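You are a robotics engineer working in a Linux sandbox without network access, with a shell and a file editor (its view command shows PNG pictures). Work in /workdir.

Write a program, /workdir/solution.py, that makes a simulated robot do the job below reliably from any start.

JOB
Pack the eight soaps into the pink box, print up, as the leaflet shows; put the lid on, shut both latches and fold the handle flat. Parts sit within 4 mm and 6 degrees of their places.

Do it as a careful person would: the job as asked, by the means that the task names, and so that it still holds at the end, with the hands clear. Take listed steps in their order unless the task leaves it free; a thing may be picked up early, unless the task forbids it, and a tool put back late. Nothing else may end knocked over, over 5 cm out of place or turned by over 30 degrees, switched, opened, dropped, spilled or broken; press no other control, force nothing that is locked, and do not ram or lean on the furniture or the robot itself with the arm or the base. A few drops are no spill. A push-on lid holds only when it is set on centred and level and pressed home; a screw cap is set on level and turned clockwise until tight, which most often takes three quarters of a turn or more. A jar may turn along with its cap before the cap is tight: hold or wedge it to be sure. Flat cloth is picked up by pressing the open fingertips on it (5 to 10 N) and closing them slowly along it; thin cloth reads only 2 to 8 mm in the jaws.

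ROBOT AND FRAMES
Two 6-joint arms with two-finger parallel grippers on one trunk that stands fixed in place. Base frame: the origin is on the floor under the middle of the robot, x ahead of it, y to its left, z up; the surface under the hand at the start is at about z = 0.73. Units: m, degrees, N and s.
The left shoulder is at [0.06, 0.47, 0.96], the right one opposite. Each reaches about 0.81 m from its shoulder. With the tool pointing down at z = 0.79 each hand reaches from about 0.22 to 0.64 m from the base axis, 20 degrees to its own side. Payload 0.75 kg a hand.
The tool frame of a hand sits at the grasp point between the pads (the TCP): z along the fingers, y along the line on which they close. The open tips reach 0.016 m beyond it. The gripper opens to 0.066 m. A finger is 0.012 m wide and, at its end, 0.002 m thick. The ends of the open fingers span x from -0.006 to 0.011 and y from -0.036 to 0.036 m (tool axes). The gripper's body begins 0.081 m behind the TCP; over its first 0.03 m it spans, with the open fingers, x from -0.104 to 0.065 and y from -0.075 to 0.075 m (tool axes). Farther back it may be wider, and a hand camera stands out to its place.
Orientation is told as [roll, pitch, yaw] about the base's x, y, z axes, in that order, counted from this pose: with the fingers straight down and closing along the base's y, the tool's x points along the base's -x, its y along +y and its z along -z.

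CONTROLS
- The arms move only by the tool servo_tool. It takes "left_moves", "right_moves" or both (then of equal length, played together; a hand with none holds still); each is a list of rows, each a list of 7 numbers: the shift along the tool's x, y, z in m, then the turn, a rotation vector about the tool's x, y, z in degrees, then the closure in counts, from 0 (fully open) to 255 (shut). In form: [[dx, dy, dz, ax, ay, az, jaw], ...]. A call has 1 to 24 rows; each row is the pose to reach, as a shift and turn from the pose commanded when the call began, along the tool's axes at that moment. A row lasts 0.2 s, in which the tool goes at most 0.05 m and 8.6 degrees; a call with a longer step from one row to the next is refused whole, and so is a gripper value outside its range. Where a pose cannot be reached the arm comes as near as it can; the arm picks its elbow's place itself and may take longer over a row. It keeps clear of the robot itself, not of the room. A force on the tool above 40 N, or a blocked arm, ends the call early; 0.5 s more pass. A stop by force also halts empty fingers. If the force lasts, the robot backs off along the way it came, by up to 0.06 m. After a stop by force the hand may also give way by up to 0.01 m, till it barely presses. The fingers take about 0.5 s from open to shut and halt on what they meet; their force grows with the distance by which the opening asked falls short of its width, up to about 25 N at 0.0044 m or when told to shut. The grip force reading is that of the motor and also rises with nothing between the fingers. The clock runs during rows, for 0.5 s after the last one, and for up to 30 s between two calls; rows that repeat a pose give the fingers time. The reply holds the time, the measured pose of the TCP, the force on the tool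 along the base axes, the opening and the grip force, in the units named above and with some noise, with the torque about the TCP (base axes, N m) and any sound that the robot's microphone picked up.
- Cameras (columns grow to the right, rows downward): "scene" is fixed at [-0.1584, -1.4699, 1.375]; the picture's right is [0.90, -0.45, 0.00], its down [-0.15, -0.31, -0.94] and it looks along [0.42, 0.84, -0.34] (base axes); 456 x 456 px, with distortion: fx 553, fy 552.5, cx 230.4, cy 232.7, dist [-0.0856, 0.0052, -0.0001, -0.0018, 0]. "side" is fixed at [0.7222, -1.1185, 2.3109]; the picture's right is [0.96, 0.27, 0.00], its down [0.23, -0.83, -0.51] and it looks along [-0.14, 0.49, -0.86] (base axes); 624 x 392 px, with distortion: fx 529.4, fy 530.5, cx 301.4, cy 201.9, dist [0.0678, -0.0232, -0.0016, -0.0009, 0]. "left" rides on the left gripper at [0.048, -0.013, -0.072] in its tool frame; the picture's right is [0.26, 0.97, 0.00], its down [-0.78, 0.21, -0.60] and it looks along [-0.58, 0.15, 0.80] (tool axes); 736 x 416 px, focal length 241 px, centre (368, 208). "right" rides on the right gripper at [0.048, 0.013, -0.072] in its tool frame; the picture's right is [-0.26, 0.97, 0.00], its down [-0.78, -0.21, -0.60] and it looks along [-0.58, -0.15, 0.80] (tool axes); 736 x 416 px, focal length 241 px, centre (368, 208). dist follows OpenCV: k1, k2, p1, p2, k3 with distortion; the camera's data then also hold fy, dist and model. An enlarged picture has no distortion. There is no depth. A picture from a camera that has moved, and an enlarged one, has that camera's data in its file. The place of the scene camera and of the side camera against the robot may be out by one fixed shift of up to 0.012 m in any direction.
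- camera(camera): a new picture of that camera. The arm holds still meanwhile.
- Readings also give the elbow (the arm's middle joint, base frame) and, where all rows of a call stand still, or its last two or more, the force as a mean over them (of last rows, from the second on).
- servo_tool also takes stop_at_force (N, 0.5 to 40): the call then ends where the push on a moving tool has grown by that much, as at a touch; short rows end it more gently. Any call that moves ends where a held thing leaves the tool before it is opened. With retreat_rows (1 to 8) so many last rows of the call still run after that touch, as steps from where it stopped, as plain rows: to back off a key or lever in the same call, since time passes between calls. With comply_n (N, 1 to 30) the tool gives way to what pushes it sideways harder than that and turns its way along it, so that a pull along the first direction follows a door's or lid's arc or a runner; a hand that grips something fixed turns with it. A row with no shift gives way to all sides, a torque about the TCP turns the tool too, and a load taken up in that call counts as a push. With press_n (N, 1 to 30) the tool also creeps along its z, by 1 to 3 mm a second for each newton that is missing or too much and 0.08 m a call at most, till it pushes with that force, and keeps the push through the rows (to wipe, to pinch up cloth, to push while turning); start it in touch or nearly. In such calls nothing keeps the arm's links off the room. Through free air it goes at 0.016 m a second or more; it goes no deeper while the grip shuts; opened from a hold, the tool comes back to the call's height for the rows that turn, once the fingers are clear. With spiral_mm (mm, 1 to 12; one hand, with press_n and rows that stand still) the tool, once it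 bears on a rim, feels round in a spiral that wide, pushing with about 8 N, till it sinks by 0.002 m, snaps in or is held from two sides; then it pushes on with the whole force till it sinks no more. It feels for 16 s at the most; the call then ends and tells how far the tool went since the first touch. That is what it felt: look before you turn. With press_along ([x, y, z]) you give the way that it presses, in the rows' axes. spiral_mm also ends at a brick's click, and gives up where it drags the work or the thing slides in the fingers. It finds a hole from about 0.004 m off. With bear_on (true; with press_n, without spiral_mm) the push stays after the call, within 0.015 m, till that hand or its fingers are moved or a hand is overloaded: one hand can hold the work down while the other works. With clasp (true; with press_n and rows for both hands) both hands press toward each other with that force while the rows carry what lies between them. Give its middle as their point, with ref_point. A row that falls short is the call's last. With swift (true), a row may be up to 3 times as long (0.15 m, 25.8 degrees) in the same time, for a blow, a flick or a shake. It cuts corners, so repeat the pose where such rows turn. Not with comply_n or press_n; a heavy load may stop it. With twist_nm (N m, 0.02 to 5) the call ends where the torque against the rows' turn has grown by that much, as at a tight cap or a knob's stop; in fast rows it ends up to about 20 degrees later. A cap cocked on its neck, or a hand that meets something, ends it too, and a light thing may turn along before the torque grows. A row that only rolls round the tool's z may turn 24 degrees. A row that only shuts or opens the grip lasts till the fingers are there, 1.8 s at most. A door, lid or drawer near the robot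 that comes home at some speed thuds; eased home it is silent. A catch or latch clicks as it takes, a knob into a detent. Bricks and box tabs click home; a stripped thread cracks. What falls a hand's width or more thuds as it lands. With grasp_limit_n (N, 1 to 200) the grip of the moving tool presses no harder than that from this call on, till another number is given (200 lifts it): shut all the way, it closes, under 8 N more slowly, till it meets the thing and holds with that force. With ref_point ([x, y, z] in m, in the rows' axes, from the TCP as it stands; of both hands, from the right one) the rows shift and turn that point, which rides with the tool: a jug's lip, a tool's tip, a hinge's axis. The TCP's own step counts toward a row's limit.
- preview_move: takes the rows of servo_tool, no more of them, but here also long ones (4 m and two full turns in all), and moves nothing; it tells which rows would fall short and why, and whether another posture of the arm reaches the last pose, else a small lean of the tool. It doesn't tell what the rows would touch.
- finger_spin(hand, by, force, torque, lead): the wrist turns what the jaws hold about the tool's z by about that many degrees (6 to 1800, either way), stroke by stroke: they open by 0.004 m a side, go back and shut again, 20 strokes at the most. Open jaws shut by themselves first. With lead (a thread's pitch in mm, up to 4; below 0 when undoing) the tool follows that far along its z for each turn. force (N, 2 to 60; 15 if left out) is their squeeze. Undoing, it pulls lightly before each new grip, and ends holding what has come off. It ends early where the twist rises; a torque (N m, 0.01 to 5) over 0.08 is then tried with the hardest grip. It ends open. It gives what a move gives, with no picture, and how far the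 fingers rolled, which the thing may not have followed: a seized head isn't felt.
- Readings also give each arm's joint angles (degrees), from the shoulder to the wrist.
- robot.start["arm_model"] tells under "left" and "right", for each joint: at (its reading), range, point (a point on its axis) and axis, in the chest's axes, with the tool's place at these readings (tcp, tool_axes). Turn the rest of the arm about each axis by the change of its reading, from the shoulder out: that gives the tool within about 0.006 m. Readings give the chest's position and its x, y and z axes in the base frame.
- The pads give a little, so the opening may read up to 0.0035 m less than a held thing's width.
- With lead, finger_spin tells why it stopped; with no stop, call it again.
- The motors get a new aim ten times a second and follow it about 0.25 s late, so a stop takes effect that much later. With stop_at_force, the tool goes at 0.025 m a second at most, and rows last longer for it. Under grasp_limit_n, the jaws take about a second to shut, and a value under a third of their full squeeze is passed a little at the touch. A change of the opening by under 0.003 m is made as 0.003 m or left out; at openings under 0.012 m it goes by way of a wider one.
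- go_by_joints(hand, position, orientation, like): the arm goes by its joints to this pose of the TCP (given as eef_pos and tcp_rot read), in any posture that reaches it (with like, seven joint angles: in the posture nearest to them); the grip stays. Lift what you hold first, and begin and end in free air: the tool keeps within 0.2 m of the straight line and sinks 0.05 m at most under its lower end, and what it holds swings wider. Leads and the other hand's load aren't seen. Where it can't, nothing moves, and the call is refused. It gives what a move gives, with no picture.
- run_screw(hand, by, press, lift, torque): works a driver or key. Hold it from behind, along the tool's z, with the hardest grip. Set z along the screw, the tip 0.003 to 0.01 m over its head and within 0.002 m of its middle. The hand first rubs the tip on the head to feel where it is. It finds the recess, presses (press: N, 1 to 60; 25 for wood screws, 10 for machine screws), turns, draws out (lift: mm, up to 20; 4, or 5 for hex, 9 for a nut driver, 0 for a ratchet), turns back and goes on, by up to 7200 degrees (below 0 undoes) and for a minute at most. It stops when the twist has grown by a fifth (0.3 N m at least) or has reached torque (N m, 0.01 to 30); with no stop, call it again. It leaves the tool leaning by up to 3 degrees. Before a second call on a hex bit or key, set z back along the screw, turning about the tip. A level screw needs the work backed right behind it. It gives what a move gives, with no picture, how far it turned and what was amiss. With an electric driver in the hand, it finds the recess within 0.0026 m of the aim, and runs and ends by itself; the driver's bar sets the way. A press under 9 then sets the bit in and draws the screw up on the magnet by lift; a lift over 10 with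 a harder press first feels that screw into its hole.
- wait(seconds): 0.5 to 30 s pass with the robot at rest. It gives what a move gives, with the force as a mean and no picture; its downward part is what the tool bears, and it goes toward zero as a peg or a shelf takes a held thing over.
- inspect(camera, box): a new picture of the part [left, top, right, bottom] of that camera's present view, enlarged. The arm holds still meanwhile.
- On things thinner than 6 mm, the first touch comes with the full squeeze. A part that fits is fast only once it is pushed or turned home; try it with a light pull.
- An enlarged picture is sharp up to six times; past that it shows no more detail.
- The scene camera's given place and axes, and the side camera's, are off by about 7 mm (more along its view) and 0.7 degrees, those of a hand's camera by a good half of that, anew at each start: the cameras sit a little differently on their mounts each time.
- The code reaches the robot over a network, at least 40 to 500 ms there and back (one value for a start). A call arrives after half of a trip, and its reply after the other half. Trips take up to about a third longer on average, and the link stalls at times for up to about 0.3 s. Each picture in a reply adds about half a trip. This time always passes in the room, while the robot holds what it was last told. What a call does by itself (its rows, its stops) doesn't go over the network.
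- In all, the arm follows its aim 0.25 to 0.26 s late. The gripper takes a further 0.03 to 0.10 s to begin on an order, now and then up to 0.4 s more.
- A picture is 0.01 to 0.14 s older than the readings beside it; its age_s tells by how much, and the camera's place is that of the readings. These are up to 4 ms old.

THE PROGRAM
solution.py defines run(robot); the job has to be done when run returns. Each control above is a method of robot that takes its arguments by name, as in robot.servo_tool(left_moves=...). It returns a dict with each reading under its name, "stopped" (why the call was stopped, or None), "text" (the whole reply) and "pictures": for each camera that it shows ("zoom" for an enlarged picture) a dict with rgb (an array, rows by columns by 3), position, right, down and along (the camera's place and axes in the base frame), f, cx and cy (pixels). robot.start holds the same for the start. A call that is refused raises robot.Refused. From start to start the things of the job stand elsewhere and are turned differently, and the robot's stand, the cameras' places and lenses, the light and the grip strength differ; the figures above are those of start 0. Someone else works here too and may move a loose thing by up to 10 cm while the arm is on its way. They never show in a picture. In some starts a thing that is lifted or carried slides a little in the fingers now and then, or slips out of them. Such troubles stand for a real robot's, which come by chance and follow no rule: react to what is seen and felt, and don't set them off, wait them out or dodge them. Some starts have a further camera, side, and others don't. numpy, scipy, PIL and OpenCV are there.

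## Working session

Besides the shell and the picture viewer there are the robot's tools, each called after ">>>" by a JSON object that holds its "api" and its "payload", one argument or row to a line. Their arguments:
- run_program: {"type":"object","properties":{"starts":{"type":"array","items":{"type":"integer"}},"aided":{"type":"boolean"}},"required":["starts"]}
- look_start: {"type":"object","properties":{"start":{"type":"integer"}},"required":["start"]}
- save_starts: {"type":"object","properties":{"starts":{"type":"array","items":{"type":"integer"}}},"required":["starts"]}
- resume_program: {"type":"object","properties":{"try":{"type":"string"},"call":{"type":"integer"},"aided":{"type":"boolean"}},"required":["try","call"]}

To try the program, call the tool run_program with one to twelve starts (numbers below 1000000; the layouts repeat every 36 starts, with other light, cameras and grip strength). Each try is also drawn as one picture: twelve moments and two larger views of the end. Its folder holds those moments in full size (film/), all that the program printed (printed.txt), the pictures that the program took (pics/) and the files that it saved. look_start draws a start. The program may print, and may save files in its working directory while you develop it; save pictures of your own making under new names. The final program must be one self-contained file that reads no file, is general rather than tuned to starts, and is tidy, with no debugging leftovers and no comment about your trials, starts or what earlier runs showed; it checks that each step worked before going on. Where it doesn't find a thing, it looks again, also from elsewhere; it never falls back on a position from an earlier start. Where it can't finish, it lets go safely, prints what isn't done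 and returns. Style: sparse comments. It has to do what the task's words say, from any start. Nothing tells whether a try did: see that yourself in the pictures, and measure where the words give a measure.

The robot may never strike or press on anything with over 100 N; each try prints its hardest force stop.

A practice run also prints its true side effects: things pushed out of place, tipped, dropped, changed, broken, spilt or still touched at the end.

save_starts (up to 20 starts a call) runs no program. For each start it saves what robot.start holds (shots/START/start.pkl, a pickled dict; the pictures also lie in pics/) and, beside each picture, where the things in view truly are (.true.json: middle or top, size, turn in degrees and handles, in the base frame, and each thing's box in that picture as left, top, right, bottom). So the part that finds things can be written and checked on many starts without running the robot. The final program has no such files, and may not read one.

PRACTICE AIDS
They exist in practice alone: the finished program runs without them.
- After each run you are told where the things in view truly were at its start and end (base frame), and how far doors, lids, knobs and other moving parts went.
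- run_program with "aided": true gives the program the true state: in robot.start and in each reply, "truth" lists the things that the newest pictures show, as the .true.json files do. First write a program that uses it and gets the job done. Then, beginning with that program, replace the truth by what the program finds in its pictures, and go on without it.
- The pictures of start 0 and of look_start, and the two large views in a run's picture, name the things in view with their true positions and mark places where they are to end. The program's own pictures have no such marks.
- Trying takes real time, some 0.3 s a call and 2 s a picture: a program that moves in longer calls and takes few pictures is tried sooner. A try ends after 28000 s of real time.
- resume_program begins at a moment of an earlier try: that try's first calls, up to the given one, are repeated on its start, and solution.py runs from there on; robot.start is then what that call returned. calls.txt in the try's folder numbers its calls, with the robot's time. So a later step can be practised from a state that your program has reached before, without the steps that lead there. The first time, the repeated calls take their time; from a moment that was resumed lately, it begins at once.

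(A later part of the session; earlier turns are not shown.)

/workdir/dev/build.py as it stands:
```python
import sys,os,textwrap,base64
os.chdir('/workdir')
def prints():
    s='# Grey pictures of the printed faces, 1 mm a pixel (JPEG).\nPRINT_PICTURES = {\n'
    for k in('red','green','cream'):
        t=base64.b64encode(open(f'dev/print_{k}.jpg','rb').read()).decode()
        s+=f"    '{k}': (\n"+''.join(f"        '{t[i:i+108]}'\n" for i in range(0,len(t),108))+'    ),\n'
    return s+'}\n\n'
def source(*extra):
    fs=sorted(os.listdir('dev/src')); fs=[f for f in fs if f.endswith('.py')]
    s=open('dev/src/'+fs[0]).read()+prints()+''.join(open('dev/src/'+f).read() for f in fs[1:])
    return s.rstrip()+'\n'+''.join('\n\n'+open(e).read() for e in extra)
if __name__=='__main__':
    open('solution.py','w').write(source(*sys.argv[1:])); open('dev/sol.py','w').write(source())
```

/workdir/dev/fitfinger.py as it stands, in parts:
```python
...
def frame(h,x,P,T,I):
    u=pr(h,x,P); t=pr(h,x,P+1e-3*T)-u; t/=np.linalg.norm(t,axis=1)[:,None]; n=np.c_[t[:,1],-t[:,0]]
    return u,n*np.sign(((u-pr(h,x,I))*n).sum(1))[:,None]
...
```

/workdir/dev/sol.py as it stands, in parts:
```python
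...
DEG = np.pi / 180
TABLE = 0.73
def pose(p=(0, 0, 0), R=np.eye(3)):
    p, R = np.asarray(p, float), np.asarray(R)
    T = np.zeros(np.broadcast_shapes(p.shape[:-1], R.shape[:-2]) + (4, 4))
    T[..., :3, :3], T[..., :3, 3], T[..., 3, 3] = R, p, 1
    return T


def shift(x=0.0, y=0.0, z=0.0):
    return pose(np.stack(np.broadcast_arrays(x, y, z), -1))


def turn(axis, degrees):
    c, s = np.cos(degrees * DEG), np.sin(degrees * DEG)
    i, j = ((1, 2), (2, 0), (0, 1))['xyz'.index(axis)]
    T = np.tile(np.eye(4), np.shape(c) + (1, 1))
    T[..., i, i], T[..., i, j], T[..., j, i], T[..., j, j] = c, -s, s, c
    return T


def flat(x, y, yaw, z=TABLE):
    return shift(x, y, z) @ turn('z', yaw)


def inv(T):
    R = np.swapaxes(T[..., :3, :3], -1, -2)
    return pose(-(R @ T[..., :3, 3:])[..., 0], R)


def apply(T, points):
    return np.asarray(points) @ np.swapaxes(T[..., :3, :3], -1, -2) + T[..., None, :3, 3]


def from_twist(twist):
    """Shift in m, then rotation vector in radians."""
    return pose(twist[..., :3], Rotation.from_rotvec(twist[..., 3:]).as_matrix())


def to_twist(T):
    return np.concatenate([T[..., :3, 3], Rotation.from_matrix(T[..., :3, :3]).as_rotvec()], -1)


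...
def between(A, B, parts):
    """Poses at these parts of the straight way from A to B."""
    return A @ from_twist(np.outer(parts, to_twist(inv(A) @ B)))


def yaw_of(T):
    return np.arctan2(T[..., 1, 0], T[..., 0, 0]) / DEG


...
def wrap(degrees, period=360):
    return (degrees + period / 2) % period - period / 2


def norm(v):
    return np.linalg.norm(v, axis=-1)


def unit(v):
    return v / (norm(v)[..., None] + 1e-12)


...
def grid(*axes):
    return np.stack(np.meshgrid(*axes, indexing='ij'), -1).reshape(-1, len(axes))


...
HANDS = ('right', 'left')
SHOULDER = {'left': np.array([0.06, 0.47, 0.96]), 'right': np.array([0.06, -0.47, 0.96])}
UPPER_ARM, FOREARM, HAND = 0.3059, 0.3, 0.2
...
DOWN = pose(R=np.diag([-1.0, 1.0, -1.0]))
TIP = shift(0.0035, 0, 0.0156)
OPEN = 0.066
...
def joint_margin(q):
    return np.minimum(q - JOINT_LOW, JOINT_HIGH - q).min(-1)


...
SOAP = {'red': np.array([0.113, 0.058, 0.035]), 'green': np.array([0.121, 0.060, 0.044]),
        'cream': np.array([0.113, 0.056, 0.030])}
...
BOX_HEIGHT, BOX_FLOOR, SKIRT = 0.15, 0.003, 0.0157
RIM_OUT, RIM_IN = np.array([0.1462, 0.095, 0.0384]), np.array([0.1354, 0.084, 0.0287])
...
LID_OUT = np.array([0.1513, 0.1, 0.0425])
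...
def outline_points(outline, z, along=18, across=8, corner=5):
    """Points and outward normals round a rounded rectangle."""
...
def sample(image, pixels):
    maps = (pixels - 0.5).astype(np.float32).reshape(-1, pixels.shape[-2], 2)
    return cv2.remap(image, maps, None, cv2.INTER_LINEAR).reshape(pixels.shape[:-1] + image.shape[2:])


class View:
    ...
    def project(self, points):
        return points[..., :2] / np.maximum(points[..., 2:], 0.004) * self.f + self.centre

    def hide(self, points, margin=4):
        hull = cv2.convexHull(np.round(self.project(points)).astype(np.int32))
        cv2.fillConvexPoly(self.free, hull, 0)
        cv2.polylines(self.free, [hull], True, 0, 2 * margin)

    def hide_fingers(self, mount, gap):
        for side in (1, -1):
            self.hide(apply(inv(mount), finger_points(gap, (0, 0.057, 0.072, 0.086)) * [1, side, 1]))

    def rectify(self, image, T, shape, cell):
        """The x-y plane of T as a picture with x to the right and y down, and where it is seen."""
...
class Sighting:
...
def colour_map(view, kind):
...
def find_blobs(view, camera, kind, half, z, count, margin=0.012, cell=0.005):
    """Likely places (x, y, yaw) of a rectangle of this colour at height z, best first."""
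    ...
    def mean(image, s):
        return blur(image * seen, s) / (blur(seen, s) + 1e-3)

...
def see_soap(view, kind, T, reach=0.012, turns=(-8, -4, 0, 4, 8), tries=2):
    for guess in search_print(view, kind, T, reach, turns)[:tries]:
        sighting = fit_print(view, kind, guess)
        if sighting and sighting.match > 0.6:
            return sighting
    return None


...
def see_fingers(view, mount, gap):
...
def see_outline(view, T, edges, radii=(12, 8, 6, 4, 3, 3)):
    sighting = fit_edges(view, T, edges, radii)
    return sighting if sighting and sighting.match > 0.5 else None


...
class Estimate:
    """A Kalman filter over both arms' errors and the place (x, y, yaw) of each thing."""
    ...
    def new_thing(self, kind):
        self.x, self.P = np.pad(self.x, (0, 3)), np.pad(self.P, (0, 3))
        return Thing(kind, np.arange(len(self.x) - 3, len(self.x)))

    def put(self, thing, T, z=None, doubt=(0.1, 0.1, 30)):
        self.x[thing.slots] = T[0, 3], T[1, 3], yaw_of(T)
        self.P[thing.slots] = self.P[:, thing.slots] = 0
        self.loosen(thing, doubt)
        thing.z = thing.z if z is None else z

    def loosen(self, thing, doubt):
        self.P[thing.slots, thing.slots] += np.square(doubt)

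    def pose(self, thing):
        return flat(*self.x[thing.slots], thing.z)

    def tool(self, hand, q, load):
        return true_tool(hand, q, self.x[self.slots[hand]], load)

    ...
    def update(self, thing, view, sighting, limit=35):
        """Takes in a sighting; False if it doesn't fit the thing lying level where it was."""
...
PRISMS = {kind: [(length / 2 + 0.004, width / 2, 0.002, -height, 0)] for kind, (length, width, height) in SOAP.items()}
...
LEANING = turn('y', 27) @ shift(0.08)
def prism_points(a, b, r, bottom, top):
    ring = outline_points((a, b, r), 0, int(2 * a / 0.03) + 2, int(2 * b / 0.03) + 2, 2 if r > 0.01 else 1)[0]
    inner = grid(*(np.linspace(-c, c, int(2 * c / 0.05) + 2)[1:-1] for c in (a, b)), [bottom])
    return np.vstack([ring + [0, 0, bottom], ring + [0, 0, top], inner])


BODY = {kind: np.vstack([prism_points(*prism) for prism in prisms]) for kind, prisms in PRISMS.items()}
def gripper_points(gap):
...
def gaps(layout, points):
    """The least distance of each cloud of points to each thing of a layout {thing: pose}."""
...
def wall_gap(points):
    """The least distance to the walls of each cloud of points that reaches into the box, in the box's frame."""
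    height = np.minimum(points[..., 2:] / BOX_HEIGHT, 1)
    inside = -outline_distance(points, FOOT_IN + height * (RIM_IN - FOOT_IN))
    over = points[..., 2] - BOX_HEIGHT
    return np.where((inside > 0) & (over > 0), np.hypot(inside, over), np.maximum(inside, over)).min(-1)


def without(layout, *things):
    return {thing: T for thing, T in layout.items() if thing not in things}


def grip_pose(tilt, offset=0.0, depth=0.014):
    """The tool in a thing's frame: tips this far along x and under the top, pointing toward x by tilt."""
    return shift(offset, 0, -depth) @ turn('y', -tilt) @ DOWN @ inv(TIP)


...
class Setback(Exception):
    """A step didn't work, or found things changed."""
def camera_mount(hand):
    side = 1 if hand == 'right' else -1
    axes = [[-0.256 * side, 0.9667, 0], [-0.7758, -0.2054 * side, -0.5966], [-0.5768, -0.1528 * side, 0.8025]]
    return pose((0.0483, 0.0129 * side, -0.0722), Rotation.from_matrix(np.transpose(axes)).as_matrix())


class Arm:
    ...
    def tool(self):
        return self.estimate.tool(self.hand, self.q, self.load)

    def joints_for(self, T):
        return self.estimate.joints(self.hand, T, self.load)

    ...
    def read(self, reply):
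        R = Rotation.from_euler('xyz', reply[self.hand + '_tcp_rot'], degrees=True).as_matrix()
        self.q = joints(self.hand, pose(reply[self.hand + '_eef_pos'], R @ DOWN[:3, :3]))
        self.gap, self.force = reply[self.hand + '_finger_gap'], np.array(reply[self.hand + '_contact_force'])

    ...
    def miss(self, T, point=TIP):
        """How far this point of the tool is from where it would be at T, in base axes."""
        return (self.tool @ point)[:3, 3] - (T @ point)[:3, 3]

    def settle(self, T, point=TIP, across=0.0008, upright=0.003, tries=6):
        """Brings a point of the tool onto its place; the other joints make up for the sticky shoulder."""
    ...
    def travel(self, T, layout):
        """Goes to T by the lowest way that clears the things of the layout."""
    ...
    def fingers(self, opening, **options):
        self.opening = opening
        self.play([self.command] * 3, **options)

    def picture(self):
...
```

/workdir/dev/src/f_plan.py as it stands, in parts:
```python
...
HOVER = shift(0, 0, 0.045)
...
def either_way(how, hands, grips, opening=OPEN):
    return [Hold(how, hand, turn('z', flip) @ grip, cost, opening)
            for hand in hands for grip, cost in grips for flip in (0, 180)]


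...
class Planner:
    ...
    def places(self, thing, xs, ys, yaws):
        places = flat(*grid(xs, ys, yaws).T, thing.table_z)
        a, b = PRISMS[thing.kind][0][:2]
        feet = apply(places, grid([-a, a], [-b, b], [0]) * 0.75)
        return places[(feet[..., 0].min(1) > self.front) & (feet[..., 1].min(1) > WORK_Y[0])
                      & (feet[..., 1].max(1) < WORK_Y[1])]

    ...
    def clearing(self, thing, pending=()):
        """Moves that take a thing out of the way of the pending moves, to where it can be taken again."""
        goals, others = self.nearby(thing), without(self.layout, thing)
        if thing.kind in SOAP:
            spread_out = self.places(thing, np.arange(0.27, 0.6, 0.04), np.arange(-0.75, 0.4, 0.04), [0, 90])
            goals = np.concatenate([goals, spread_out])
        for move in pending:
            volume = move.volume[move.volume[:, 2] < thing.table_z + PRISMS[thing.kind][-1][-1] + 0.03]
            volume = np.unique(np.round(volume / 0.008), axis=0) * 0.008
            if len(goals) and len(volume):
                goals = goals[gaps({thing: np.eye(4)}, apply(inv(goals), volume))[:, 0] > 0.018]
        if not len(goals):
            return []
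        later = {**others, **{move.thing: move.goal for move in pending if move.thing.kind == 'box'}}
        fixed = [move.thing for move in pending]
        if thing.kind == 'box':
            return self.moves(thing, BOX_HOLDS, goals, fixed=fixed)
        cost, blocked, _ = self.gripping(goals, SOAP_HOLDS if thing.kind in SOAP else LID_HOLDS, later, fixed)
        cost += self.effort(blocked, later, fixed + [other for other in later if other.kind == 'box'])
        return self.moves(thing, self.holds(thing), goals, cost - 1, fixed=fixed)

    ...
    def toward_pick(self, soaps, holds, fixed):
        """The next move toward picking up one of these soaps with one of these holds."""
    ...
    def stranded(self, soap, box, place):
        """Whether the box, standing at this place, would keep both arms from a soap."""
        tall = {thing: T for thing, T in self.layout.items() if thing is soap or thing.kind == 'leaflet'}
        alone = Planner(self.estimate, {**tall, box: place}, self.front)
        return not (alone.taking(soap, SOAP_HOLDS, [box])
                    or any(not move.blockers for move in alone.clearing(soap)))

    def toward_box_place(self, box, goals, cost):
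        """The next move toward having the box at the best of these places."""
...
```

```bash
cd /workdir; python - <<'EOF'
s=open('dev/src/f_plan.py').read()
s=s.replace("""        fixed = [move.thing for move in pending]
        if thing.kind == 'box':""","""        fixed = [move.thing for move in pending if move.thing.kind != 'box' or len(pending) > 1]
        if thing.kind == 'box':""")
open('dev/src/f_plan.py','w').write(s)
EOF
cat > dev/src/g_look.py <<'EOF'
# ---------------------------------------------------------------- looking

EDGES = {'box': box_edges, 'lid': lid_edges}
FACE = {kind: grid(np.linspace(-0.42, 0.42, 6) * size[0], np.linspace(-0.4, 0.4, 3) * size[1], [0])
        for kind, size in SOAP.items()}
FACE['box'], FACE['lid'] = outline_points(RIM_OUT, BOX_HEIGHT, 5, 3, 1)[0], outline_points(LID_OUT, 0.013, 5, 3, 1)[0]
CLEAR_RAY = unit(np.array([0, -0.47, 1]))
PARKED = {'left': flat(0.3, 0.42, -10, 1.04) @ DOWN, 'right': flat(0.3, -0.55, 0, 1.04) @ DOWN}
LOOKOUTS = (('left', 0.38, 0.2), ('left', 0.4, 0.0), ('left', 0.6, 0.15), ('right', 0.36, -0.2), ('right', 0.64, -0.2),
            ('right', 0.5, -0.6), ('right', 0.5, -0.02), ('left', 0.45, 0.35), ('right', 0.65, -0.45),
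            ('right', 0.35, -0.45), ('right', 0.45, -0.75), ('left', 0.28, 0.05))


class Scene:
    """The things on the table and the means to keep track of them."""

    def __init__(self, robot):
        self.estimate = Estimate()
        self.arms = {hand: Arm(robot, hand, self.estimate) for hand in HANDS}
        self.box, self.lid, self.leaflet = map(self.estimate.new_thing, ('box', 'lid', 'leaflet'))
        self.soaps = [self.estimate.new_thing(kind) for kind in ['red'] * 4 + ['green', 'cream'] * 2]
        self.things, self.pose = [self.box, self.lid, *self.soaps], self.estimate.pose
        self.front, self.busy = 1.0, None

    def loose(self):
        held = [arm.held for arm in self.arms.values()]
        return [thing for thing in self.things if thing not in held and not thing.packed]

    def layout(self, *leave_out):
        layout = {thing: self.pose(thing) for thing in self.loose() if thing.found}
        if self.lid.packed:
            layout[self.lid] = self.pose(self.lid)
        layout[self.leaflet] = (self.pose(self.leaflet) if self.leaflet.found else flat(0.6, 0.16, 0)) @ LEANING
        return without(layout, *leave_out)

    def take(self, hand):
        """The arm to work with, once the other is out of its way."""
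        if self.busy != hand:
            other = self.arms['left' if hand == 'right' else 'right']
            other.travel(PARKED[other.hand], self.layout())
        self.busy = hand
        return self.arms[hand]

    def viewpoint(self, arm, point, distance, yaws=None, tilts=(-10, 3, 15, 28, 40)):
        away = point - SHOULDER[arm.hand]
        yaws = np.arctan2(away[1], away[0]) / DEG + np.array([0, 25, -25]) if yaws is None else yaws
        for more, tilt, yaw in itertools.product((0, 0.05, 0.1, 0.16), tilts, yaws):
            T = turn('z', yaw) @ turn('y', -tilt) @ DOWN
            T[:3, 3] = point - apply(T @ arm.mount, [CLEAR_RAY * (distance + more)])[0]
            q, points = arm.joints_for(T), apply(T, arm.points())
            if min(joint_margin(q), q[2] - 15) > 2 and T[0, 3] > 0.22 and gaps(self.layout(), points).min() > 0.02:
                return T
        raise Setback(f'the {arm.hand} arm has no place to look from')

    def look_at(self, arm, point, distance, *choices):
        arm.travel(self.viewpoint(arm, np.asarray(point), distance, *choices), self.layout())
        return self.observe(arm)

    def calibrate(self, arm):
        """Finds the camera's seat from the fingers in its picture, and its white balance from the table."""
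        fits, nominal = [], camera_mount(arm.hand)
        for opening in (0.042, OPEN, 0.05, 0.034, OPEN):
            arm.fingers(opening)
            view = arm.picture()
            sighting = see_fingers(view, nominal, arm.gap)
            if sighting and sighting.match > 0.7:
                fits.append(to_twist(inv(sighting.T @ nominal)))
            agreeing = [fit for fit in fits if norm((fit - fits[-1])[:3]) < 0.001]
            if len(agreeing) > 1 and opening == OPEN:
                arm.mount = nominal @ from_twist(np.mean(agreeing, 0))
                view.hide_fingers(arm.mount, arm.gap)
                colours, seen = view.rectify(view.rgb, inv(arm.tool @ arm.mount) @ flat(0.52, -0.22, 0), (125, 45), 0.01)
                colours = colours[seen > 0] + 1
                grey = np.median(colours / colours.mean(1, keepdims=True), 0)
                arm.balance = arm.balance / grey
                return
        raise Setback(f'the {arm.hand} camera does not show its fingers clearly')

    def camera(self, view):
        return self.estimate.tool(view.hand, view.q, view.load) @ view.mount

    def visible(self, view, thing):
        """The part of a thing's upper face that this picture should show well."""
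        camera, points = self.camera(view), apply(self.pose(thing), FACE[thing.kind])
        local, rays = apply(inv(camera), points), camera[:3, 3] - points
        shown = ((sample(view.free, view.project(local)) > 0.99) & (local[:, 2] > 0.02)
                 & (unit(rays)[:, 2] > 0.55) & (norm(rays) < (0.5 if thing.kind in SOAP else 0.65)))
        if thing.packed and thing is not self.lid:
            above = [other for other in self.soaps if other.packed and other.z > thing.z + 0.02
                     and norm((self.pose(other) - self.pose(thing))[:2, 3]) < 0.045]
            line = points[:, None] + rays[:, None] * np.linspace(0, 1, 25)[:, None]
            shown &= (wall_gap(apply(inv(self.pose(self.box)), line)) > 0) & (not above)
        elif self.box.found and thing not in (self.box, self.lid):
            line = points[:, None] + rays[:, None] * np.linspace(0, 1, 25)[:, None]
            shown &= gaps({self.box: self.pose(self.box)}, line)[:, 0] > 0
        return shown.mean()

    def accept(self, view, thing, sighting, z=None):
        """Takes in a sighting of a thing that lies level, where it was or somewhere new."""
        estimate = self.estimate
        if not (thing.known and estimate.update(thing, view, sighting)):
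            saved = estimate.x.copy(), estimate.P.copy(), thing.z
            estimate.put(thing, self.camera(view) @ sighting.T, z)
            if not estimate.update(thing, view, sighting):
                estimate.x, estimate.P, thing.z = saved
                return False
        thing.found = thing.known = True
        view.sightings[thing] = sighting
        return True

    def refresh(self, view, thing):
        T = inv(self.camera(view)) @ self.pose(thing)
        if thing.kind in SOAP:
            sighting = see_soap(view, thing.kind, T) or see_soap(view, thing.kind, T, 0.026, np.arange(-24, 25, 6))
        else:
            sighting = see_outline(view, T, EDGES[thing.kind], (6, 4, 3, 3)) or see_outline(view, T, EDGES[thing.kind])
        return bool(sighting) and self.accept(view, thing, sighting)

    def scan(self, view, kind):
        """Searches a picture for things of this kind that aren't where they were thought to be."""
        things = [thing for thing in self.loose() if thing.kind == kind]
        z = things[0].table_z
        half, top = {'box': (RIM_OUT[:2], 0.14), 'lid': (LID_OUT[:2], 0.013)}.get(kind) or (SOAP[kind][:2] / 2, 0)
        blobs = find_blobs(view, self.camera(view), kind, half, z + top, 6 if kind in SOAP else 2, 0.012 if kind in SOAP else 0.03)
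        before = self.camera(view)
        for x, y, yaw in sorted(blobs, key=lambda blob: norm(blob[:2] - before[:2, 3]) * (kind in SOAP)):
            T = inv(before) @ flat(x, y, yaw, z)
            if kind in SOAP:
                sighting = see_soap(view, kind, T, 0.014, np.add.outer([0, 180], [-12, -6, 0, 6, 12]).ravel())
            else:
                sighting = see_outline(view, T, EDGES[kind], (24, 16, 12, 8, 6, 4, 3, 3))
            if not sighting or sighting.seen < 0.5 or norm(sighting.T[:3, 3]) > 0.65:
                continue
            place = (self.camera(view) @ sighting.T)[:2, 3]
            away = {thing: norm(self.pose(thing)[:2, 3] - place) for thing in things}
            options = ([thing for thing in things if thing.known and away[thing] < 0.045]
                       or [thing for thing in things if not thing.known])
            if options and min(options, key=away.get) not in view.sightings:
                self.accept(view, min(options, key=away.get), sighting, z)

    def observe(self, arm):
        """Takes a picture and brings all that it shows up to date."""
        view = arm.picture()
        view.hide_fingers(arm.mount, arm.gap)
        view.sightings, view.grasp = {}, None
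        if arm.held:
            kind, T = arm.held.kind, inv(arm.mount) @ arm.grasp
            if kind in SOAP:
                sighting = see_soap(view, kind, T, 0.01) or see_soap(view, kind, T @ shift(z=-0.008), 0.03)
            else:
                sighting = see_outline(view, T, lid_edges, (16, 12, 8, 6, 4, 3, 3))
            if sighting:
                arm.grasp = view.grasp = arm.mount @ sighting.T
            body = apply(inv(arm.mount) @ arm.grasp, BODY[kind])
            view.hide(body[body[:, 2] > 0.01], 5)
        for thing in self.things:
            if thing.known and thing is not arm.held and (thing is self.lid or not self.lid.packed):
                self.estimate.loosen(thing, (0.0001, 0.0001, 0.03))
                part = self.visible(view, thing)
                if part > 0.4 and not self.refresh(view, thing) and part > 0.9 and not thing.packed:
                    thing.known = False
        for kind in dict.fromkeys(thing.kind for thing in self.loose() if not thing.known):
            self.scan(view, kind)
        return view

    def find_leaflet(self, view):
        """The foot of the leaflet is where a wide bright sheet begins behind the bare table."""
        best, cell = (0.2, None), 0.005
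        for yaw in np.arange(-12, 13, 2):
            T = flat(0.68, 0.16, yaw)
            bright, seen = view.rectify(colour_map(view, 'leaflet'), inv(self.camera(view)) @ T, (151, 81), cell)
            kernel = np.pad(np.ones((84, 5), np.float32), ((0, 0), (5, 0)), constant_values=-1)
            kernel = np.pad(kernel, ((6, 6), (0, 0)))
            kernel[:6, 5:] = kernel[-6:, 5:] = -1
            score = cv2.filter2D((bright - 0.5) * seen, -1, kernel / 420, borderType=cv2.BORDER_CONSTANT)
            _, top, _, (column, row) = cv2.minMaxLoc(score)
            best = max(best, (top, T @ shift((column - 40.5) * cell, (row - 75) * cell)), key=lambda item: item[0])
        if best[1] is not None and best[0] > 0.4:
            self.estimate.put(self.leaflet, best[1])
            self.leaflet.found = True

    def search(self, things):
        """Looks for these things where they last were, then from all round."""
        for thing in things:
            if thing.found and not thing.known:
                place = self.pose(thing)[:3, 3]
                hand = 'left' if place[1] > 0.02 and thing.kind in SOAP else 'right'
                self.look_at(self.take(hand), place, 0.3 if thing.kind in SOAP else 0.42)
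        for hand, x, y in LOOKOUTS:
            if all(thing.known for thing in things):
                return
            self.look_at(self.take(hand), (x, y, TABLE + 0.03), 0.36)
        missing = [thing.kind for thing in things if not thing.known]
        if missing:
            raise Setback('not found: ' + ', '.join(missing))

    def survey(self):
        for hand, point in (('right', (0.46, -0.27, 0.8)), ('left', (0.42, 0.14, 0.78))):
            arm = self.take(hand)
            arm.travel(self.viewpoint(arm, np.array(point), 0.38), self.layout())
            self.calibrate(arm)
            self.observe(arm)
            if hand == 'right':
                self.search([self.box])
                arm = self.take(hand)
                for yaw in (-25, 60):
                    self.look_at(arm, self.pose(self.box)[:3, 3] + [0, 0, BOX_HEIGHT], 0.25, [yaw, 20])
                self.look_at(arm, (0.48, -0.6, TABLE), 0.4)
        for point, yaws in (((0.4, 0.0), [-50]), ((0.62, 0.16), [0, -20]), ((0.66, 0.1), [-25])):
            view = self.look_at(arm, (*point, TABLE + 0.03), 0.36, yaws)
            if point[0] > 0.6:
                self.find_leaflet(view)
                if self.leaflet.found:
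                    break
        self.search(self.loose())
        self.front = min(apply(self.pose(thing), prism_points(*PRISMS[thing.kind][0]))[:, 0].min() for thing in self.things)


EOF
cat > dev/src/h_job.py <<'EOF'
# ---------------------------------------------------------------- the job

SLOT_PITCH = 0.071
SLOTS = [('red', -1), ('red', 1), ('green', 0)] * 2 + [('cream', -1), ('cream', 1)]


def up(height):
    return shift(z=height)


def slot_pose(index):
    """Where a soap belongs, in the box's frame."""
    column = SLOTS[index][1]
    top = BOX_FLOOR + sum(SOAP[kind][2] for kind, other in SLOTS[:index + 1] if other == column)
    return shift(column * SLOT_PITCH, 0, top) @ turn('z', 90)


def slot_grip(index):
    """In the first layer the hand leans, so that its cameras clear the rim and the walls."""
    return grip_pose(15, 0.016, 0.013) if index < 2 else grip_pose(9, 0.007, 0.013) if index == 2 else grip_pose(0, 0, 0.015)


def rocked(kind, roll, pitch):
    """A soap tipped up on its lower edges."""
    edge = SOAP[kind] * [0.5, 0.5, 1] - 0.003
    pivot = shift(np.sign(pitch) * edge[0], -np.sign(roll) * edge[1], -edge[2])
    return pivot @ turn('y', pitch) @ turn('x', roll) @ inv(pivot)


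class Job(Scene):
    def approach(self, thing, hold, height=0.045):
        """Hovers over a thing until a fresh picture finds it right under the hand."""
        arm = self.take(hold.hand)
        arm.opening = hold.opening
        for _ in range(3):
            planned = self.pose(thing)
            arm.travel(up(height) @ planned @ hold.grip, self.layout())
            if abs(arm.gap - hold.opening) > 0.004:
                arm.fingers(hold.opening)
            view = self.observe(arm)
            if thing not in view.sightings and not (thing.known and self.refresh(view, thing)):
                thing.known = False
                raise Setback(f'the {thing.kind} is not where it was')
            change = to_twist(inv(planned) @ self.pose(thing))
            if norm(change[:2]) > 0.02 or abs(change[5]) > 12 * DEG:
                raise Setback(f'the {thing.kind} lies elsewhere')
            if norm(change[:2]) < 0.008:
                break
        T = self.pose(thing) @ hold.grip
        if gaps(self.layout(thing), apply(T, hold.points)).min() < 0:
            raise Setback(f'something is in the way at the {thing.kind}')
        return arm, T

    def lower(self, arm, T, point=TIP, slack=0.002):
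        """Goes down to T; False if something holds the tool up."""
        arm.line(T, step=0.012)
        for _ in range(3):
            high = arm.miss(T, point)[2]
            if high < slack or high > 0.007:
                break
            arm.line(up(-0.001) @ T)
        return arm.miss(T, point)[2] < slack + 0.002

    def pick(self, thing, hold):
        arm, T = self.approach(thing, hold)
        depth = -(hold.grip @ TIP)[2, 3] + (0 if thing.kind in SOAP else PRISMS[thing.kind][-1][-1])
        above = up(depth + 0.007) @ T
        arm.line(above, learn=True)
        arm.settle(above)
        if not self.lower(arm, T):
            arm.line(HOVER @ T)
            raise Setback(f'a finger landed on the {thing.kind}')
        arm.fingers(0)
        width = SOAP[thing.kind][1] if thing.kind in SOAP else 0.006
        if not width - 0.005 < arm.gap < width + 0.003:
            arm.fingers(hold.opening)
            arm.line(HOVER @ T)
            raise Setback(f'the fingers missed the {thing.kind}')
        arm.held, arm.grasp = thing, inv(arm.tool) @ self.pose(thing)
        arm.line(up(0.04) @ arm.tool, step=0.012)
        self.check_held(arm)
        return arm

    def check_held(self, arm):
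        """Looks at what the hand holds, and at what else is in view."""
        for _ in range(2):
            view = self.observe(arm)
            if view.grasp is not None:
                return view
        raise Setback('lost')

    def release(self, arm, opening=OPEN, height=0.045):
        thing, T = arm.held, arm.tool @ arm.grasp
        arm.fingers(opening)
        arm.held = None
        self.estimate.put(thing, T, doubt=(0.004, 0.004, 3))
        arm.line(up(height) @ arm.tool, step=0.015)

    def carry(self, move):
        thing = move.thing
        arm = self.pick(thing, move.hold)
        arm.travel(up(0.035) @ move.goal @ inv(arm.grasp), self.layout())
        self.check_held(arm)
        self.lower(arm, up(-0.0005) @ move.goal @ inv(arm.grasp), arm.grasp)
        self.release(arm, move.hold.opening)

    def slide(self, move):
        """Pinches the box's rim and slides the box along the table."""
        hold = move.hold
        arm, T = self.approach(self.box, hold)
        arm.line(up(0.02) @ T, learn=True)
        arm.settle(up(0.02) @ T, across=0.0015)
        self.lower(arm, T)
        arm.fingers(0)
        if not 0.006 < arm.gap < 0.02:
            arm.fingers(hold.opening)
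            arm.line(HOVER @ T)
            raise Setback('the fingers missed the rim')
        grip = inv(self.pose(self.box)) @ arm.tool
        arm.line(*between(self.pose(self.box), move.goal, np.linspace(0.25, 1, 4)) @ grip, step=0.015)
        self.estimate.put(self.box, arm.tool @ inv(grip), doubt=(0.01, 0.01, 5))
        arm.fingers(hold.opening)
        arm.line(HOVER @ arm.tool)
        self.look_in_box(arm)

    def drag(self, move):
        """Presses the fingertips on a soap and draws it along the table."""
        soap, hold = move.thing, move.hold
        arm, T = self.approach(soap, hold, 0.035)
        arm.line(up(-0.02) @ T, step=0.01)
        print('drag press', arm.miss(T), arm.force)
        arm.line(up(-0.02) @ move.goal @ hold.grip, step=0.01)
        print('drag end', arm.miss(move.goal @ hold.grip), arm.force)
        self.estimate.put(soap, arm.tool @ inv(hold.grip), doubt=(0.02, 0.02, 15))
        arm.line(HOVER @ move.goal @ hold.grip)
        self.observe(arm)

    def make(self, move):
        print('move', move.thing.kind, move.hold.how, move.hold.hand, self.pose(move.thing)[:2, 3].round(3), move.goal[:2, 3].round(3), yaw_of(move.goal).round())
        {'carry': self.carry, 'slide': self.slide, 'drag': self.drag}[move.hold.how](move)

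    def planner(self):
        self.search([thing for thing in self.loose() if not thing.known])
        return Planner(self.estimate, self.layout(), self.front)

    def look_in_box(self, arm, x=0.0):
        box = self.pose(self.box)
        return self.look_at(arm, apply(box, [[x, 0, BOX_HEIGHT - 0.02]])[0], 0.21, [wrap(yaw_of(box) - 90, 180)], (-5, 5, 15))

    def box_is_handy(self):
        box = self.pose(self.box)
        return 0.36 < box[0, 3] < 0.535 and -0.355 < box[1, 3] < -0.2 and abs(wrap(yaw_of(box) - 90, 180)) < 17

    def station_box(self):
        """Brings the box to where both arms can work on it, its long side toward the robot."""
        for _ in range(14):
            planner = self.planner()
            if self.box_is_handy() and not any(planner.stranded(soap, self.box, self.pose(self.box))
                                               for soap in self.loose() if soap.kind in SOAP):
                return
            goals = planner.places(self.box, np.arange(0.38, 0.53, 0.02), np.arange(-0.34, -0.21, 0.02),
                                   [80, 90, 100, -80, -90, -100])
            cost = 12 * norm(goals[:, :2, 3] - [0.45, -0.28]) + np.abs(wrap(yaw_of(goals) - 90, 180)) / 20
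            move = planner.toward_box_place(self.box, goals, cost)
            if not move:
                break
            self.make(move)
        raise Setback('no room for the box')

    def fetch(self, index):
        """Gets a soap for this slot into the right hand."""
        holds = either_way('carry', ['right'], [(slot_grip(index), 1)])
        for _ in range(10):
            planner = self.planner()
            move = planner.toward_pick([soap for soap in self.loose() if soap.kind == SLOTS[index][0]], holds, [self.box])
            if not move:
                break
            if move.goal is None:
                return self.pick(move.thing, move.hold)
            self.make(move)
        raise Setback(f'no {SLOTS[index][0]} soap comes within reach')

    def placing_pose(self, arm, index):
        """The tool's pose in the box's frame that sets the held soap in its slot, as level as the walls allow."""
        kind, box = arm.held.kind, self.pose(self.box)
        slot = max((slot_pose(index) @ turn('z', flip) for flip in (0, 180)),
                   key=lambda T: -(box @ T @ inv(arm.grasp))[0, 0])
        angles = grid(np.arange(-16, 17), np.arange(-6, 7, 2)).astype(float)
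        tools = np.stack([slot @ rocked(kind, *pair) for pair in angles]) @ inv(arm.grasp)
        room = wall_gap(apply(tools, gripper_points(OPEN)))
        best = (np.abs(angles) @ [1, 3] + 4000 * np.maximum(0.005 - room, 0)).argmin()
        print('placing', index, angles[best], room[best].round(4))
        return tools[best] if room[best] > 0.001 else None

    def pack(self, index):
        arm = self.fetch(index)
        soap = arm.held
        box = self.pose(self.box)
        local = self.placing_pose(arm, index)
        rise = BOX_HEIGHT + 0.03 + SOAP[soap.kind][2] - slot_pose(index)[2, 3]
        back = shift(*(-0.04 * unit((box @ local)[:3, 2] * [1, 1, 0] - (box @ local)[:3, 0] * [1, 1, 0])))
        arm.travel(back @ up(rise + 0.015) @ box @ local, self.layout())
        view = self.check_held(arm)
        print('box seen', self.box in view.sightings and (view.sightings[self.box].match, view.sightings[self.box].seen))
        T = self.pose(self.box) @ self.placing_pose(arm, index)
        arm.line(up(rise) @ T, up(0.012) @ T, learn=True)
        self.check_held(arm)
        T = self.pose(self.box) @ self.placing_pose(arm, index)
        foot = arm.grasp @ up(-SOAP[soap.kind][2])
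        ok = arm.settle(up(0.008) @ T, foot)
        print('settled', ok, (arm.miss(up(0.008) @ T, foot) * 1000).round(1))
        ok = self.lower(arm, up(-0.0005) @ T, foot, 0.001)
        print('lowered', ok, (arm.miss(T, foot) * 1000).round(1), arm.force)
        soap.z, soap.packed = TABLE + slot_pose(index)[2, 3], True
        self.release(arm, OPEN, rise - 0.01)
        self.estimate.put(soap, self.pose(self.box) @ slot_pose(index) @ turn('z', 180 * ((inv(self.pose(self.box) @ slot_pose(index)) @ self.pose(soap))[0, 0] < 0)), doubt=(0.004, 0.004, 3))
        self.estimate.loosen(self.box, (0.001, 0.001, 0.3))
        view = self.look_in_box(arm)
        off = inv(slot_pose(index)) @ inv(self.pose(self.box)) @ self.pose(soap)
        print('packed', index, soap in view.sightings, (off[:2, 3] * 1000).round(1), wrap(yaw_of(off), 180).round(1))
EOF
cat > dev/dbg.py <<'EOF'
import pickle, time, traceback
np.set_printoptions(suppress=True, precision=4, linewidth=170)
LOG = []
class Spy:
    def __init__(s, r): s.r, s.start, s.Refused, s.n, s.truth = r, r.start, r.Refused, 0, {}
    def __getattr__(s, k):
        def f(**kw):
            rep = getattr(s.r, k)(**kw); s.n += 1
            for l in rep['text'].split('\n'):
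                if any(w in l.lower() for w in ('reach', 'sound', 'hear', 'stopped', 'click', 'thud', 'slip', 'left the')): print(f'   [{s.n}] !', l[:200])
            if rep.get('truth') and k == 'camera': s.truth = rep['truth']
            return rep
        return f
def save(job, name='state.pkl'):
    rs = [a.robot for a in job.arms.values()]
    for a in job.arms.values(): a.robot = None
    pickle.dump(job, open(name, 'wb'))
    for a, r in zip(job.arms.values(), rs): a.robot = r
def report(job):
    for t in job.things + [job.leaflet]: print('  ', t.kind, t.known, job.estimate.x[t.slots].round(3), end=';')
    print()
_obs = Scene.observe
def observe(self, arm):
    v = _obs(self, arm)
    LOG.append(dict(n=arm.robot.n, hand=arm.hand, q=v.q, load=v.load, gap=arm.gap, mount=v.mount, balance=arm.balance, grasp=v.grasp, cam=self.camera(v), truth=arm.robot.truth,
                    poses=[(t.kind, self.pose(t), t.known) for t in self.things], seen=[(self.things.index(t), s.T, s.information, s.match, s.seen) for t, s in v.sightings.items()]))
    print(f'   [{arm.robot.n}] {arm.hand[0]} sees', ' '.join(f'{t.kind[0]}{s.match:.2f}' for t, s in v.sightings.items()), 'lost:' + ''.join(t.kind[0] for t in self.things if t.found and not t.known) if any(t.found and not t.known for t in self.things) else '',
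          '' if not arm.held else 'NOT IN HAND' if v.grasp is None else f'tip in {arm.held.kind} {((inv(v.grasp) @ TIP)[:3, 3] * 1000).round(1)} {Rotation.from_matrix((inv(v.grasp) @ inv(DOWN))[:3, :3]).as_euler("xyz", degrees=True).round(1)}')
    return v
Scene.observe = observe
def guarded(f):
    def run(robot):
        try: f(Spy(robot))
        except Exception: print(traceback.format_exc()[-900:])
        pickle.dump(LOG, open('log.pkl', 'wb'))
    return run
EOF
cat > dev/r1.py <<'EOF'
@guarded
def run(robot):
    job = Job(robot)
    job.survey(); report(job)
    job.station_box()
    for i in range(8):
        job.pack(i)
    report(job)
EOF
python dev/build.py dev/dbg.py dev/r1.py; python -c "
import sys; sys.path.insert(0,'/workdir'); import solution"
```

```text
(no output)
```

>>> {"api": "run_program", "payload": {
  "starts": [4],
  "aided": true
}}

```text
start 4: the program ran to its end; ended at 8 s after 4 calls; force stops 0; side effects: none; picture: runs/010_start4/film.png
truly, at the start (base frame, m): storage box middle [0.468, -0.27, 0.805], turned 104.0 degrees; soap pack middle [0.291, 0.196, 0.747], turned -96.0 degrees; soap pack middle [0.477, -0.015, 0.747], turned -96.0 degrees; soap pack middle [0.586, 0.16, 0.745], turned -129.0 degrees; soap pack middle [0.302, 0.013, 0.752], turned 83.0 degrees; soap pack middle [0.482, 0.163, 0.752], turned -90.0 degrees; soap pack middle [0.386, 0.005, 0.747], turned -88.0 degrees; soap pack middle [0.581, 0.008, 0.747], turned -103.0 degrees; soap pack middle [0.378, 0.165, 0.745], turned -95.0 degrees; soap box lid middle [0.467, -0.631, 0.741], turned -176.0 degrees; pink box left latch middle [0.506, -0.421, 0.841], turned to 168.0 degrees (shut 0.0, open 168.0); soap lid carry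 handle middle [0.467, -0.631, 0.773], turned to 90.0 degrees (shut 0.0, open 90.0)
truly, at the end (base frame, m): storage box middle [0.468, -0.27, 0.805], turned 104.0 degrees; soap pack middle [0.291, 0.196, 0.747], turned -96.0 degrees; soap pack middle [0.477, -0.015, 0.747], turned -96.0 degrees; soap pack middle [0.586, 0.16, 0.745], turned -129.0 degrees; soap pack middle [0.302, 0.013, 0.752], turned 83.0 degrees; soap pack middle [0.482, 0.163, 0.752], turned -90.0 degrees; soap pack middle [0.386, 0.005, 0.747], turned -88.0 degrees; soap pack middle [0.581, 0.008, 0.747], turned -103.0 degrees; soap pack middle [0.378, 0.165, 0.745], turned -95.0 degrees; soap box lid middle [0.467, -0.631, 0.741], turned -176.0 degrees; pink box left latch middle [0.506, -0.421, 0.841], turned to 168.0 degrees (shut 0.0, open 168.0)
truly, parts that move: pink box left latch turns from 0 (shut) to 168 (open) degrees: 168 at the start, 168 to 168 on the way, 168 at the end; soap lid carry handle turns from 0 (shut) to 90 (open) degrees: 90 at the start, 90 to 90 on the way, 90 at the end
Traceback (most recent call last):
  File "solution.py", line 1557, in run
    try: f(Spy(robot))
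         ~^^^^^^^^^^^^
  File "solution.py", line 1566, in run
    job.survey(); report(job)
    ~~~~~~~~~~^^
  File "solution.py", line 1285, in survey
    self.calibrate(arm)
    ~~~~~~~~~~~~~~^^^^^
  File "solution.py", line 1148, in calibrate
    view = arm.picture()
  File "solution.py", line 864, in picture
    self.read(reply)
    ~~~~~~~~~^^^^^^^
  File "solution.py", line 740, in read
    R = Rotation.from_euler('xyz', reply[self.hand + '_tcp_rot'], degrees=True).as_matrix()
                                   ~~~~~^^^^^^^^^^^^^^^^^^^^^^^^
KeyError: 'right_tcp_rot'
```

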